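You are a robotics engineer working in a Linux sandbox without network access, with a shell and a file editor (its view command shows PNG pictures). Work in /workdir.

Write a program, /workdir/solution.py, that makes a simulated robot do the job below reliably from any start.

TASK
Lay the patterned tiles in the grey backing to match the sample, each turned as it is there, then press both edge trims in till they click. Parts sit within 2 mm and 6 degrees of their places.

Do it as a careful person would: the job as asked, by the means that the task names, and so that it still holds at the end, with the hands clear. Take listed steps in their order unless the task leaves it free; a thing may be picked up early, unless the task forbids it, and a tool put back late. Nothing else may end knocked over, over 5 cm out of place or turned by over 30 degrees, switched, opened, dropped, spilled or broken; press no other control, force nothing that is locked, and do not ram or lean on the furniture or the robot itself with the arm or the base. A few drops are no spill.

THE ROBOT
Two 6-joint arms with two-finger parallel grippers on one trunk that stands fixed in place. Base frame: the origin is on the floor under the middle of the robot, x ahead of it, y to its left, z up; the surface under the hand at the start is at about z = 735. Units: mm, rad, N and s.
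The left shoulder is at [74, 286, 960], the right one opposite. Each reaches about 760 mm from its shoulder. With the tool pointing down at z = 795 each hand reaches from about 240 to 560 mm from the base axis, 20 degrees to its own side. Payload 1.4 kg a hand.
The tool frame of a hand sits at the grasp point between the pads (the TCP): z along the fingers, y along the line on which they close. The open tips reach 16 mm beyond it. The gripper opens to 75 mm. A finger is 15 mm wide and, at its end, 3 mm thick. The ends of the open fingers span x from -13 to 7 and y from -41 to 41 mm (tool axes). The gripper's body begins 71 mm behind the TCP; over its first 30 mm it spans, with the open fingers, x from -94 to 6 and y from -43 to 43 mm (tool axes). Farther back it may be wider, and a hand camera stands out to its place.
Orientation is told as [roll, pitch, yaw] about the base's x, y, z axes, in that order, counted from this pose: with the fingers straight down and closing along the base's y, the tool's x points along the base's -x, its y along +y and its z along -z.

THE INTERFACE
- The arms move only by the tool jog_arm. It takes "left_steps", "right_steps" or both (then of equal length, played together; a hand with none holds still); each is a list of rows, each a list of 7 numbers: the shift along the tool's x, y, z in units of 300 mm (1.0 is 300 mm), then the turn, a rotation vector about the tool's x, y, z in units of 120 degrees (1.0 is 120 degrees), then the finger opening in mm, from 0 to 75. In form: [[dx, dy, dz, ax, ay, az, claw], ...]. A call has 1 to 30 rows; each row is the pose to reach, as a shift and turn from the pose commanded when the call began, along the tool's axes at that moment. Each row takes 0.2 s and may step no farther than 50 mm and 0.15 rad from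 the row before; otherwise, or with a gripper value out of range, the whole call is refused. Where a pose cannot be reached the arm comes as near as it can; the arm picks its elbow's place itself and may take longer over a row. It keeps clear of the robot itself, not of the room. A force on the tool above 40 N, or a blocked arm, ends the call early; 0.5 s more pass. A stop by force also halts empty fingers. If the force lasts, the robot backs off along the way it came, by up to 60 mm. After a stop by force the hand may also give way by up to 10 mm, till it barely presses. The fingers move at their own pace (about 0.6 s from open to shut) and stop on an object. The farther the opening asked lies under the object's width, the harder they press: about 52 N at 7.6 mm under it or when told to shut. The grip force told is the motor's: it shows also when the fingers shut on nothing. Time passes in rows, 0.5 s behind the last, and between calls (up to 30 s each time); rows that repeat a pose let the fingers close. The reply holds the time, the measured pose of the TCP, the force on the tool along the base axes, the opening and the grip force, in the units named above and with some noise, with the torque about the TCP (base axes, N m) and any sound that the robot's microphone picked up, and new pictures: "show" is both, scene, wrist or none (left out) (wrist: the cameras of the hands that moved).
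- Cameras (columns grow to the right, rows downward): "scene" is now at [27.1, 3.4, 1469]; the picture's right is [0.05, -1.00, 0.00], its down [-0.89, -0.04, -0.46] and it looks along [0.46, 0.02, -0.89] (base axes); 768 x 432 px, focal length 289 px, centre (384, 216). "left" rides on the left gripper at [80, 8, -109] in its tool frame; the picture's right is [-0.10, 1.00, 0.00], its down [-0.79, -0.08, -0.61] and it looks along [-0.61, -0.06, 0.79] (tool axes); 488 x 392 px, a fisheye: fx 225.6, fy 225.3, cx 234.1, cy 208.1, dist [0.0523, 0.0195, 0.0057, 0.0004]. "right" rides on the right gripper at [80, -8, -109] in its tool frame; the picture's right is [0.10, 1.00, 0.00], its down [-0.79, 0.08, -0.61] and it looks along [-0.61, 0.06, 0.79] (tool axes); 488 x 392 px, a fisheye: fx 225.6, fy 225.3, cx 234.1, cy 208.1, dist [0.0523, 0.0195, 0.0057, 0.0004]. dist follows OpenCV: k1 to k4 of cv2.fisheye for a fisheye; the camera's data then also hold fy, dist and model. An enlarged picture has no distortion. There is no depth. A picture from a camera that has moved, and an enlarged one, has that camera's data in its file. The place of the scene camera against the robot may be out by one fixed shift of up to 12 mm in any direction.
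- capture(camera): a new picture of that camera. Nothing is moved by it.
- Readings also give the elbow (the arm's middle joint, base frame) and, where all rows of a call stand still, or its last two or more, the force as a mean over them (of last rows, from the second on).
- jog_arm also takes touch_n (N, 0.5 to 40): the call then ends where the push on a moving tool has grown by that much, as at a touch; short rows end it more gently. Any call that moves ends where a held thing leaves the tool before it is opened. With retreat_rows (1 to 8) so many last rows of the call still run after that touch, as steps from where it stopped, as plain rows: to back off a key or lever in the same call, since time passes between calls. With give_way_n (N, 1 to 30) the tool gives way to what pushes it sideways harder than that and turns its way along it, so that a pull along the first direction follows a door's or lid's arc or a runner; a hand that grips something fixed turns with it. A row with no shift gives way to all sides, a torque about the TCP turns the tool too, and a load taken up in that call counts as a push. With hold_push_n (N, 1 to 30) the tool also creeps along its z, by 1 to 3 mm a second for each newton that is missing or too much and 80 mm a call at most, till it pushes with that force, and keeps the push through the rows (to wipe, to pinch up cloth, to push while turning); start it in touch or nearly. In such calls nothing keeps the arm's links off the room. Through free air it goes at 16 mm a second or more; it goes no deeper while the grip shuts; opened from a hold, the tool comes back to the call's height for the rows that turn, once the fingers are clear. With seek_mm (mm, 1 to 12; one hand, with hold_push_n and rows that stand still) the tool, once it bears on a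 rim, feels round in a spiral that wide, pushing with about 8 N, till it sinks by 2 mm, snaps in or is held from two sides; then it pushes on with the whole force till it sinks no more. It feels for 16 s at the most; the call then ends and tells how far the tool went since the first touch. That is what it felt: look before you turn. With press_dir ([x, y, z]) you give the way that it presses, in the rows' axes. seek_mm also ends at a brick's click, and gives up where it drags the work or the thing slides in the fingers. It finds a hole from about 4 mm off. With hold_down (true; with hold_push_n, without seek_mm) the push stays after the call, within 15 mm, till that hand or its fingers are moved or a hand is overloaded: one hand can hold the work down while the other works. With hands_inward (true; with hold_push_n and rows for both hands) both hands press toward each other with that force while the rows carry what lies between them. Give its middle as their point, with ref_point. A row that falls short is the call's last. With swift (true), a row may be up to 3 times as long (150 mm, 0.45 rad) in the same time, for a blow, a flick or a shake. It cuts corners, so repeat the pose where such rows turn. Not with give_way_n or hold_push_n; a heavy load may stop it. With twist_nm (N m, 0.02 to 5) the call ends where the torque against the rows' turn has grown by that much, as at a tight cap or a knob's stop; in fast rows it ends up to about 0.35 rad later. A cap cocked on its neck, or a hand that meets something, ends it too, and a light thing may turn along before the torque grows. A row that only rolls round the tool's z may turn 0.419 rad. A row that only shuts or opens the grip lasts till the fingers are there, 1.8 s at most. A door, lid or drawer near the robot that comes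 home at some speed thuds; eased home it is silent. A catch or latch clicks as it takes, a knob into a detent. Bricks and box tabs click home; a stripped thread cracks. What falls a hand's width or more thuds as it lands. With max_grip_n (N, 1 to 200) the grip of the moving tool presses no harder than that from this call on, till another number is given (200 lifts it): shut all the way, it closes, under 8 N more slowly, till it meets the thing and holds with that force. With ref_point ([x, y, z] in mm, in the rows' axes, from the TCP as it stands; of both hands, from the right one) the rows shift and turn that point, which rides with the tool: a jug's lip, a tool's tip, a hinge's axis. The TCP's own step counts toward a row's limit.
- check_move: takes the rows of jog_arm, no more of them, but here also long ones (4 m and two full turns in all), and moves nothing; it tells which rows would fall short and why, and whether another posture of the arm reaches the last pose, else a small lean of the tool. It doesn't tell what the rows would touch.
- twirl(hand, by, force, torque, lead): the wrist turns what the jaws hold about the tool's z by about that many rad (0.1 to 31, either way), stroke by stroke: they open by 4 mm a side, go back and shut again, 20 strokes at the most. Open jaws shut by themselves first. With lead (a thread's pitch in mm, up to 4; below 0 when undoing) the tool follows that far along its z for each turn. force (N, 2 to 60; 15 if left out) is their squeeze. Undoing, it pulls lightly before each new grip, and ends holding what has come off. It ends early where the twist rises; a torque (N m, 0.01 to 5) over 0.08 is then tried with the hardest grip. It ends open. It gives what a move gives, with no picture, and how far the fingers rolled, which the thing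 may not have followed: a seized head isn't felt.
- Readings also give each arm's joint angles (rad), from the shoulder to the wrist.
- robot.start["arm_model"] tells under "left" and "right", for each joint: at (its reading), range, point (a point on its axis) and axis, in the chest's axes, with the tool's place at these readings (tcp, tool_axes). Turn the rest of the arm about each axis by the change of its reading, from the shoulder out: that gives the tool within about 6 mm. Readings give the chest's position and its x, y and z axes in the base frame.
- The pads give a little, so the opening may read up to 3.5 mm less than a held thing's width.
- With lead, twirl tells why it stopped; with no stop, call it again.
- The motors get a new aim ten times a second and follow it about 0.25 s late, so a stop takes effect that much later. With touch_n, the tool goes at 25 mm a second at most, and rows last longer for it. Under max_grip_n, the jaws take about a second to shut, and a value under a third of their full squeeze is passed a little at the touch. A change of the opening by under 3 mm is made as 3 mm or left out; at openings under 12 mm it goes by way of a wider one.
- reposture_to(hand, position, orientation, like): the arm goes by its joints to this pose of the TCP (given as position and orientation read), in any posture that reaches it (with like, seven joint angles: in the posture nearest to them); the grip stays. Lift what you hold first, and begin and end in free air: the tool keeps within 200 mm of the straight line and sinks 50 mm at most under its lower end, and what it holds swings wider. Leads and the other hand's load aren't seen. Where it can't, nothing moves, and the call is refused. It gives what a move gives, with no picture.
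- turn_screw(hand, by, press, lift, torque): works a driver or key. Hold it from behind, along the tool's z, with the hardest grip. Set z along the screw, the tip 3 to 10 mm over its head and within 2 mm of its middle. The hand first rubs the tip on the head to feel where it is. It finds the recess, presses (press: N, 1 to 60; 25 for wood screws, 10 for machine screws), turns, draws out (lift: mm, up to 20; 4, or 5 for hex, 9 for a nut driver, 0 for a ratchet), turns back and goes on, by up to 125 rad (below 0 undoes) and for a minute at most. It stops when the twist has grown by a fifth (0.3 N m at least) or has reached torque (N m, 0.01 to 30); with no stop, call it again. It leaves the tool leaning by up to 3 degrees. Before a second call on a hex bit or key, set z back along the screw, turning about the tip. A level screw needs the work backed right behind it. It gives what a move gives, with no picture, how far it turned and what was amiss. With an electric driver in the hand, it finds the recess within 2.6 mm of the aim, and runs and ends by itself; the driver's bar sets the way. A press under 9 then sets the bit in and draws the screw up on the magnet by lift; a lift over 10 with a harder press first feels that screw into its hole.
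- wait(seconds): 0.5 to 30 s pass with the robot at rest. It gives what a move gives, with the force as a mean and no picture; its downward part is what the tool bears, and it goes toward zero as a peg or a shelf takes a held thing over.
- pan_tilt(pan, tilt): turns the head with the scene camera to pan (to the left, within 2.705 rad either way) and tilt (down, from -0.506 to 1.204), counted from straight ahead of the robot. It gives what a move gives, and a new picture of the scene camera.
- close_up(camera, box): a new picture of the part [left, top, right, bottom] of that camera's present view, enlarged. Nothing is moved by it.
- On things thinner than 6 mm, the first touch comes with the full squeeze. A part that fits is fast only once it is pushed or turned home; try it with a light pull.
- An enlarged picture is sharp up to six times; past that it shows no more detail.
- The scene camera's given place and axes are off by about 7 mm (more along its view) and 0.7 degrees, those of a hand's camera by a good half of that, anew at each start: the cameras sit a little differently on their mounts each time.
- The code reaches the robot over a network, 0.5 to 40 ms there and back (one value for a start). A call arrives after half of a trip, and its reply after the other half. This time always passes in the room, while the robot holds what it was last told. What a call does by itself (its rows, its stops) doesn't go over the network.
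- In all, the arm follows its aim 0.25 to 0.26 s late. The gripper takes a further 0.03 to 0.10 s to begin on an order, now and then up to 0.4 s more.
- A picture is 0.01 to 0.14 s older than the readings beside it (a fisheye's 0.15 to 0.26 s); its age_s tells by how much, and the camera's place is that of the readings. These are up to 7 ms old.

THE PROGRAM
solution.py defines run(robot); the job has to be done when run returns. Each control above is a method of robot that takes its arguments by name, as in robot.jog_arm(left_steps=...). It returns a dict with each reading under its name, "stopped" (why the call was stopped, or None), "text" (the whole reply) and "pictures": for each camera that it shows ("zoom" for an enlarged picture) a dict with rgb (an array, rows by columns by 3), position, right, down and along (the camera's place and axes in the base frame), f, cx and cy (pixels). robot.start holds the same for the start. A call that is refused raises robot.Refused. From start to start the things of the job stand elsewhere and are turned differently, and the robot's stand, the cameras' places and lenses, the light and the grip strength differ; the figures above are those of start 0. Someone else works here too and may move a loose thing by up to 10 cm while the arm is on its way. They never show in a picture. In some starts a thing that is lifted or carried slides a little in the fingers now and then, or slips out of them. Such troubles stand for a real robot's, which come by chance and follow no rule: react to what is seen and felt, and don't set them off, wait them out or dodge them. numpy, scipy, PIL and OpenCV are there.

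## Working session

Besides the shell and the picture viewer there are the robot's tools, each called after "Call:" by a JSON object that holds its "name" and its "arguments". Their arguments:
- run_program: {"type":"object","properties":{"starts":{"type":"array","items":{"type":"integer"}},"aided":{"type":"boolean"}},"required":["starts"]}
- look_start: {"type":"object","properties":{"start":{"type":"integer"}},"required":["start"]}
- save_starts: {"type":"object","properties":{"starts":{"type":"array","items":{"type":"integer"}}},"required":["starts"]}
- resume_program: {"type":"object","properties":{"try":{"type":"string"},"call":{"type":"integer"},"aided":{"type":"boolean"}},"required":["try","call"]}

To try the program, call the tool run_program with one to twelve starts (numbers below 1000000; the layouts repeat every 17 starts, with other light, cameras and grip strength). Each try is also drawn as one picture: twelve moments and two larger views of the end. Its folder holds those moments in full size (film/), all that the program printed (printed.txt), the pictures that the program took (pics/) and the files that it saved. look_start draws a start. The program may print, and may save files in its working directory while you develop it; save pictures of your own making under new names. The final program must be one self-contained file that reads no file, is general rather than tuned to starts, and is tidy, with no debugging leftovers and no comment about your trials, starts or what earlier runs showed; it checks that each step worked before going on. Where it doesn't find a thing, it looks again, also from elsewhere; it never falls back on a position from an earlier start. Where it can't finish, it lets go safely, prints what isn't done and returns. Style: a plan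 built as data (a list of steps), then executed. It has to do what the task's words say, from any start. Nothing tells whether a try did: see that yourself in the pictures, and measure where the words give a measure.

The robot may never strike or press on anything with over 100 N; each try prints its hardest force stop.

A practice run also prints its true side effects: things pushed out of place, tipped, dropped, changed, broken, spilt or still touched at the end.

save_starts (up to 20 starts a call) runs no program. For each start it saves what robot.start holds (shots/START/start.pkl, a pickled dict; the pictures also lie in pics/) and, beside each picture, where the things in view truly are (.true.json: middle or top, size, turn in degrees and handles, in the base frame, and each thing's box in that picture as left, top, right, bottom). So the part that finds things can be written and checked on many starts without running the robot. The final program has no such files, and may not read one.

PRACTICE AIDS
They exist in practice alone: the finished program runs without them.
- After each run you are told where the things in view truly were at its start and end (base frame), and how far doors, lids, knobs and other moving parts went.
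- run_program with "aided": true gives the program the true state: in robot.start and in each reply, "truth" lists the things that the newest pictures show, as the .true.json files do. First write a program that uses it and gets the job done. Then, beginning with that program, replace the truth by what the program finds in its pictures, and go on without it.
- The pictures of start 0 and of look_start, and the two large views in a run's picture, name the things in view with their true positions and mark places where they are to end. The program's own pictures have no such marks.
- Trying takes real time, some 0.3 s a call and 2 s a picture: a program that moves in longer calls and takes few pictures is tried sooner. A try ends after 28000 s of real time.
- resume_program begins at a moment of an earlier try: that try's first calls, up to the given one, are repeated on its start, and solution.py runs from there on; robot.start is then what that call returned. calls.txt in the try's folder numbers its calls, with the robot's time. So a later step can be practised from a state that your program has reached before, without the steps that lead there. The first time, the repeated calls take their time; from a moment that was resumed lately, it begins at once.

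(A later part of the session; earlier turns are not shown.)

```bash
cd /workdir; ls; ls dev; wc -l solution.py; cat dev/build.sh; cat dev/fault3.py
```

```text
__pycache__
dev
pics
runs
shots
solution.py
src
start0
an1.py
arm0.py
band.py
base.py
bench.py
build.sh
c1.py
c2.py
common.py
e1.py
e2.py
e3.py
e4.py
e_arm_old.py
ed.py
f1.py
f2.py
f3.py
f4.py
fault.py
fault2.py
fault3.py
fault4.py
fault5.py
fault6.py
g1.py
g2.py
g3.py
g4.py
held.py
jogs.py
kin.py
lg.sh
lib.py
map2.py
mkresume.py
mont.py
p1.py
p2.py
r1.py
show.py
showfit.py
solution_014.py
solution_017.py
solution_026.py
solution_029.py
solution_037.py
solution_041.py
t1.py
t2.py
t3.py
t4.py
t5.py
t6.py
tr.py
trace.py
v1.py
v2.py
v3.py
v4.py
vis0.py
x_body.py
x_still.py
zf.py
2163 solution.py
#!/bin/bash
cd /workdir; cat src/*.py "$@" > solution.py; python3 -m py_compile solution.py && wc -l solution.py

_rng = None; _dropped = set()
def _seed(j):
    global _rng
    if _rng is None: _rng = np.random.default_rng(int(abs(j.arms['left'].robot.start['left_position'][0]) * 1000 + abs(j.arms['right'].robot.start['right_position'][1]) * 10) + SALT)
    return _rng
SALT = 7
def _drop(j, slot):
    l = j.load; r = _seed(j); key = len(j.scene.slotted)
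    if key not in _dropped:
        _dropped.add(key)
        end = raised(j.scene.kit @ beside(slot, l.frame), 16); share = r.uniform(0, 1)
        goal = between(l.frame, end, share); goal[2, 3] = max(goal[2, 3], 42)
        for roll in r.choice([-1, 1]) * np.array([ROLL, -ROLL, 0]):
            tool = goal @ pose(rotation=turn(Y * roll * DEG)) @ inv(l.in_hand)
            if l.arm.room(tool) > 0.03: break
        j.travel(l.arm, tool, pace=9); log('FAULT trim', _u(l.frame)); l.arm.grip(18); l.arm.grip(0)
        raise Trouble('forced drop')
ROLL = 12
_wrap(Job, 'level_trim', None, _drop)
def print(*a):
    log('!!', *a)
    if 'forced' not in str(a[0]): builtins.print('%d' % _S.n, str(a[0])[:110] if 'Traceback' not in str(a[0]) else a[0])
```

```bash
cd /workdir; dev/build.sh dev/trace.py dev/fault3.py
```

```text
2299 solution.py
```

Call:
{"name": "run_program", "arguments": {"starts": [160,176,178,180], "aided": true}}

```text
start 160: the program ran to its end; ended at 1064 s after 748 calls; force stops 0; side effects: none; picture: runs/041_start160/film.png
truly, at the start (base frame, mm): yellow patterned tile middle [435.0, -250.0, 759.0], turned 87.0 degrees; blue patterned tile middle [345.0, 200.0, 759.0], turned -93.0 degrees; green patterned tile middle [390.0, 290.0, 759.0], turned 177.0 degrees; blue patterned tile middle [390.0, -340.0, 759.0], turned -177.0 degrees; yellow patterned tile middle [435.0, 200.0, 759.0], turned -90.0 degrees; blue patterned tile middle [345.0, -250.0, 759.0], turned 3.0 degrees; yellow patterned tile middle [480.0, -340.0, 759.0], turned -93.0 degrees; green patterned tile middle [525.0, -250.0, 759.0], turned -180.0 degrees; yellow patterned tile middle [525.0, 200.0, 759.0], turned 93.0 degrees; blue patterned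 tile middle [480.0, 290.0, 759.0], turned 90.0 degrees; aluminium edge trim middle [545.0, -25.0, 757.0], turned -90.0 degrees; aluminium edge trim middle [590.0, -25.0, 757.0], turned -90.0 degrees; grey tile backing middle [415.0, -25.0, 758.0], turned -90.0 degrees; tiling kit board middle [515.0, -25.0, 745.0], turned -90.0 degrees
truly, at the end (base frame, mm): yellow patterned tile middle [383.0, -80.0, 769.0], turned 93.0 degrees; blue patterned tile middle [432.0, 30.0, 769.0], turned -87.0 degrees; green patterned tile middle [380.0, -27.0, 769.0], turned 93.0 degrees; blue patterned tile middle [436.0, -77.0, 769.0], turned 3.0 degrees; yellow patterned tile middle [378.0, 28.0, 769.0], turned -177.0 degrees; blue patterned tile middle [385.0, -134.0, 769.0], turned -177.0 degrees; yellow patterned tile middle [439.0, -131.0, 769.0], turned -87.0 degrees; green patterned tile middle [434.0, -23.0, 769.0], turned -87.0 degrees; yellow patterned tile middle [429.0, 84.0, 769.0], turned 3.0 degrees; blue patterned tile middle [375.0, 82.0, 769.0], turned 93.0 degrees; aluminium edge trim middle [343.0, -28.0, 769.0], turned -87.0 degrees; aluminium edge trim middle [471.0, -22.0, 769.0], turned -87.0 degrees; orange work t-shirt middle [410.0, -654.0, 776.0], its own corners (two of the hem, then the upper outer ends) [[274.0, -610.0, 737.0], [410.0, -636.0, 736.0], [324.0, -731.0, 738.0], [340.0, -575.0, 736.0]], the middle of its top edge [549.0, -663.0, 744.0], 13% lying open
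78 lay the tile in row 2, column 1: the right arm stopped in row 23 (right hand): the held thing left the tool; t
441 press the near trim into its slot: the trim is not standing
595 press the far trim into its slot: the trim is not standing
690 press the far trim into its slot: the left arm stopped in row 13 (left hand): the held thing left the tool; th
748 The tiles are laid and both trims have clicked home.

start 176: the program ran to its end; ended at 1054 s after 740 calls; force stops 0; side effects: none; picture: runs/041_start176/film.png
truly, at the start (base frame, mm): yellow patterned tile middle [485.0, -100.0, 759.0], turned 87.0 degrees; blue patterned tile middle [395.0, 350.0, 759.0], turned -93.0 degrees; green patterned tile middle [440.0, 440.0, 759.0], turned 177.0 degrees; blue patterned tile middle [440.0, -190.0, 759.0], turned -177.0 degrees; yellow patterned tile middle [485.0, 350.0, 759.0], turned -90.0 degrees; blue patterned tile middle [395.0, -100.0, 759.0], turned 3.0 degrees; yellow patterned tile middle [530.0, -190.0, 759.0], turned -93.0 degrees; green patterned tile middle [575.0, -100.0, 759.0], turned -180.0 degrees; yellow patterned tile middle [575.0, 350.0, 759.0], turned 93.0 degrees; blue patterned tile middle [530.0, 440.0, 759.0], turned 90.0 degrees; aluminium edge trim middle [595.0, 125.0, 757.0], turned -90.0 degrees; aluminium edge trim middle [640.0, 125.0, 757.0], turned -90.0 degrees; grey tile backing middle [465.0, 125.0, 758.0], turned -90.0 degrees; tiling kit board middle [565.0, 125.0, 745.0], turned -90.0 degrees; orange work t-shirt middle [460.0, -504.0, 776.0], its own corners (two of the hem, then the upper outer ends) [[324.0, -460.0, 737.0], [460.0, -486.0, 736.0], [374.0, -581.0, 738.0], [390.0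, -425.0, 736.0]], the middle of its top edge [599.0, -513.0, 744.0], 13% lying open
truly, at the end (base frame, mm): yellow patterned tile middle [432.0, 70.0, 769.0], turned 93.0 degrees; blue patterned tile middle [424.0, 231.0, 769.0], turned 93.0 degrees; green patterned tile middle [483.0, 126.0, 769.0], turned -87.0 degrees; blue patterned tile middle [435.0, 16.0, 769.0], turned -177.0 degrees; yellow patterned tile middle [478.0, 234.0, 769.0], turned 3.0 degrees; blue patterned tile middle [486.0, 73.0, 769.0], turned 3.0 degrees; yellow patterned tile middle [489.0, 19.0, 769.0], turned -87.0 degrees; green patterned tile middle [430.0, 124.0, 769.0], turned 93.0 degrees; yellow patterned tile middle [427.0, 178.0, 769.0], turned -177.0 degrees; blue patterned tile middle [480.0, 180.0, 769.0], turned -87.0 degrees; aluminium edge trim middle [392.0, 122.0, 769.0], turned -87.0 degrees; aluminium edge trim middle [520.0, 128.0, 769.0], turned -87.0 degrees; orange work t-shirt middle [460.0, -504.0, 776.0], its own corners (two of the hem, then the upper outer ends) [[324.0, -460.0, 737.0], [460.0, -486.0, 736.0], [374.0, -581.0, 738.0], [390.0, -425.0, 736.0]], the middle of its top edge [599.0, -513.0, 744.0], 13% lying open; grey tile backing middle [456.0, 125.0, 758.0], turned -87.0 degrees
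410 press the near trim into its slot: the trim is not standing
599 press the far trim into its slot: the trim is not standing
740 The tiles are laid and both trims have clicked home.

start 178: the program ran to its end; ended at 1193 s after 815 calls; force stops 0; side effects: none; picture: runs/041_start178/film.png
truly, at the start (base frame, mm): yellow patterned tile middle [385.0, -200.0, 759.0], turned 87.0 degrees; blue patterned tile middle [295.0, 250.0, 759.0], turned -93.0 degrees; green patterned tile middle [340.0, 340.0, 759.0], turned 177.0 degrees; blue patterned tile middle [340.0, -290.0, 759.0], turned -177.0 degrees; yellow patterned tile middle [385.0, 250.0, 759.0], turned -90.0 degrees; blue patterned tile middle [295.0, -200.0, 759.0], turned 3.0 degrees; yellow patterned tile middle [430.0, -290.0, 759.0], turned -93.0 degrees; green patterned tile middle [475.0, -200.0, 759.0], turned -180.0 degrees; yellow patterned tile middle [475.0, 250.0, 759.0], turned 93.0 degrees; blue patterned tile middle [430.0, 340.0, 759.0], turned 90.0 degrees; aluminium edge trim middle [495.0, 25.0, 757.0], turned -90.0 degrees; aluminium edge trim middle [540.0, 25.0, 757.0], turned -90.0 degrees; grey tile backing middle [365.0, 25.0, 758.0], turned -90.0 degrees; tiling kit board middle [465.0, 25.0, 745.0], turned -90.0 degrees; finished border sample middle [660.0, 25.0, 830.0], turned -90.0 degrees
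truly, at the end (base frame, mm): yellow patterned tile middle [333.0, -31.0, 769.0], turned 93.0 degrees; blue patterned tile middle [324.0, 130.0, 769.0], turned 93.0 degrees; green patterned tile middle [383.0, 25.0, 769.0], turned -87.0 degrees; blue patterned tile middle [386.0, -28.0, 769.0], turned 3.0 degrees; yellow patterned tile middle [327.0, 77.0, 769.0], turned -177.0 degrees; blue patterned tile middle [335.0, -86.0, 769.0], turned -177.0 degrees; yellow patterned tile middle [389.0, -83.0, 769.0], turned -86.0 degrees; green patterned tile middle [329.0, 23.0, 769.0], turned 93.0 degrees; yellow patterned tile middle [378.0, 133.0, 769.0], turned 3.0 degrees; blue patterned tile middle [381.0, 79.0, 769.0], turned -87.0 degrees; aluminium edge trim middle [292.0, 21.0, 769.0], turned -87.0 degrees; aluminium edge trim middle [420.0, 27.0, 769.0], turned -87.0 degrees; orange work t-shirt middle [360.0, -604.0, 776.0], its own corners (two of the hem, then the upper outer ends) [[224.0, -560.0, 737.0], [360.0, -586.0, 736.0], [274.0, -681.0, 738.0], [290.0, -525.0, 736.0]], the middle of its top edge [499.0, -613.0, 744.0], 13% lying open
460 press the near trim into its slot: the trim is not standing
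598 press the far trim into its slot: the trim is not standing
622 press the far trim into its slot: the other hand does not get hold of the trim
635 press the far trim into its slot: the right arm stopped in row 1 (left hand): the held thing left the tool; th
653 press the far trim into its slot: the trim is not standing
663 press the far trim into its slot: the fingers did not get hold of the trim part
680 press the far trim into its slot: the trim is not standing
692 press the far trim into its slot: the fingers did not get hold of the trim part
710 press the far trim into its slot: the trim is not standing
815 The tiles are laid and both trims have clicked home.

start 180: the program ran to its end; ended at 791 s after 580 calls; force stops 0; side effects: none; picture: runs/041_start180/film.png
truly, at the start (base frame, mm): yellow patterned tile middle [335.0, -100.0, 759.0], turned 87.0 degrees; blue patterned tile middle [245.0, 350.0, 759.0], turned -93.0 degrees; green patterned tile middle [290.0, 440.0, 759.0], turned 177.0 degrees; blue patterned tile middle [290.0, -190.0, 759.0], turned -177.0 degrees; yellow patterned tile middle [335.0, 350.0, 759.0], turned -90.0 degrees; blue patterned tile middle [245.0, -100.0, 759.0], turned 3.0 degrees; yellow patterned tile middle [380.0, -190.0, 759.0], turned -93.0 degrees; green patterned tile middle [425.0, -100.0, 759.0], turned -180.0 degrees; yellow patterned tile middle [425.0, 350.0, 759.0], turned 93.0 degrees; blue patterned tile middle [380.0, 440.0, 759.0], turned 90.0 degrees; aluminium edge trim middle [445.0, 125.0, 757.0], turned -90.0 degrees; aluminium edge trim middle [490.0, 125.0, 757.0], turned -90.0 degrees; grey tile backing middle [315.0, 125.0, 758.0], turned -90.0 degrees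; tiling kit board middle [415.0, 125.0, 745.0], turned -90.0 degrees; finished border sample middle [610.0, 125.0, 830.0], turned -90.0 degrees; orange work t-shirt middle [310.0, -504.0, 776.0], its own corners (two of the hem, then the upper outer ends) [[174.0, -460.0, 737.0], [310.0, -486.0, 736.0], [224.0, -581.0, 738.0], [240.0, -425.0, 736.0]], the middle of its top edge [449.0, -513.0, 744.0], 13% lying open
truly, at the end (base frame, mm): yellow patterned tile middle [277.0, 71.0, 769.0], turned 87.0 degrees; blue patterned tile middle [335.0, 177.0, 769.0], turned -93.0 degrees; green patterned tile middle [333.0, 123.0, 769.0], turned -93.0 degrees; blue patterned tile middle [274.0, 18.0, 769.0], turned 177.0 degrees; yellow patterned tile middle [282.0, 179.0, 769.0], turned 177.0 degrees; blue patterned tile middle [331.0, 69.0, 769.0], turned -3.0 degrees; yellow patterned tile middle [328.0, 15.0, 769.0], turned -93.0 degrees; green patterned tile middle [279.0, 125.0, 769.0], turned 87.0 degrees; yellow patterned tile middle [339.0, 230.0, 769.0], turned -3.0 degrees; blue patterned tile middle [285.0, 233.0, 769.0], turned 87.0 degrees; aluminium edge trim middle [242.0, 127.0, 769.0], turned -93.0 degrees; aluminium edge trim middle [370.0, 121.0, 769.0], turned -93.0 degrees; orange work t-shirt middle [310.0, -504.0, 776.0], its own corners (two of the hem, then the upper outer ends) [[174.0, -460.0, 737.0], [310.0, -486.0, 736.0], [224.0, -581.0, 738.0], [240.0, -425.0, 736.0]], the middle of its top edge [449.0, -513.0, 744.0], 13% lying open; grey tile backing middle [306.0, 124.0, 758.0], turned -93.0 degrees; tiling kit board middle [415.0, 125.0, 745.0], turned -90.0 degrees
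580 The tiles are laid and both trims have clicked home.
```

```bash
cd /workdir; dev/build.sh; awk 'length>120' solution.py | wc -l; python3 /tmp/unused.py; rm -rf /tmp/src_042; cp -r src /tmp/src_042; cp solution.py dev/solution_042.py; grep -n -i -E "truth|open\(|imwrite|\.save|pickle|start [0-9]|trial|debug|TODO" solution.py | head
```

```text
2163 solution.py
0
unused global run
unread attrs []
default never used view yaw
default never used shove most_lead
long 0 max 120
```

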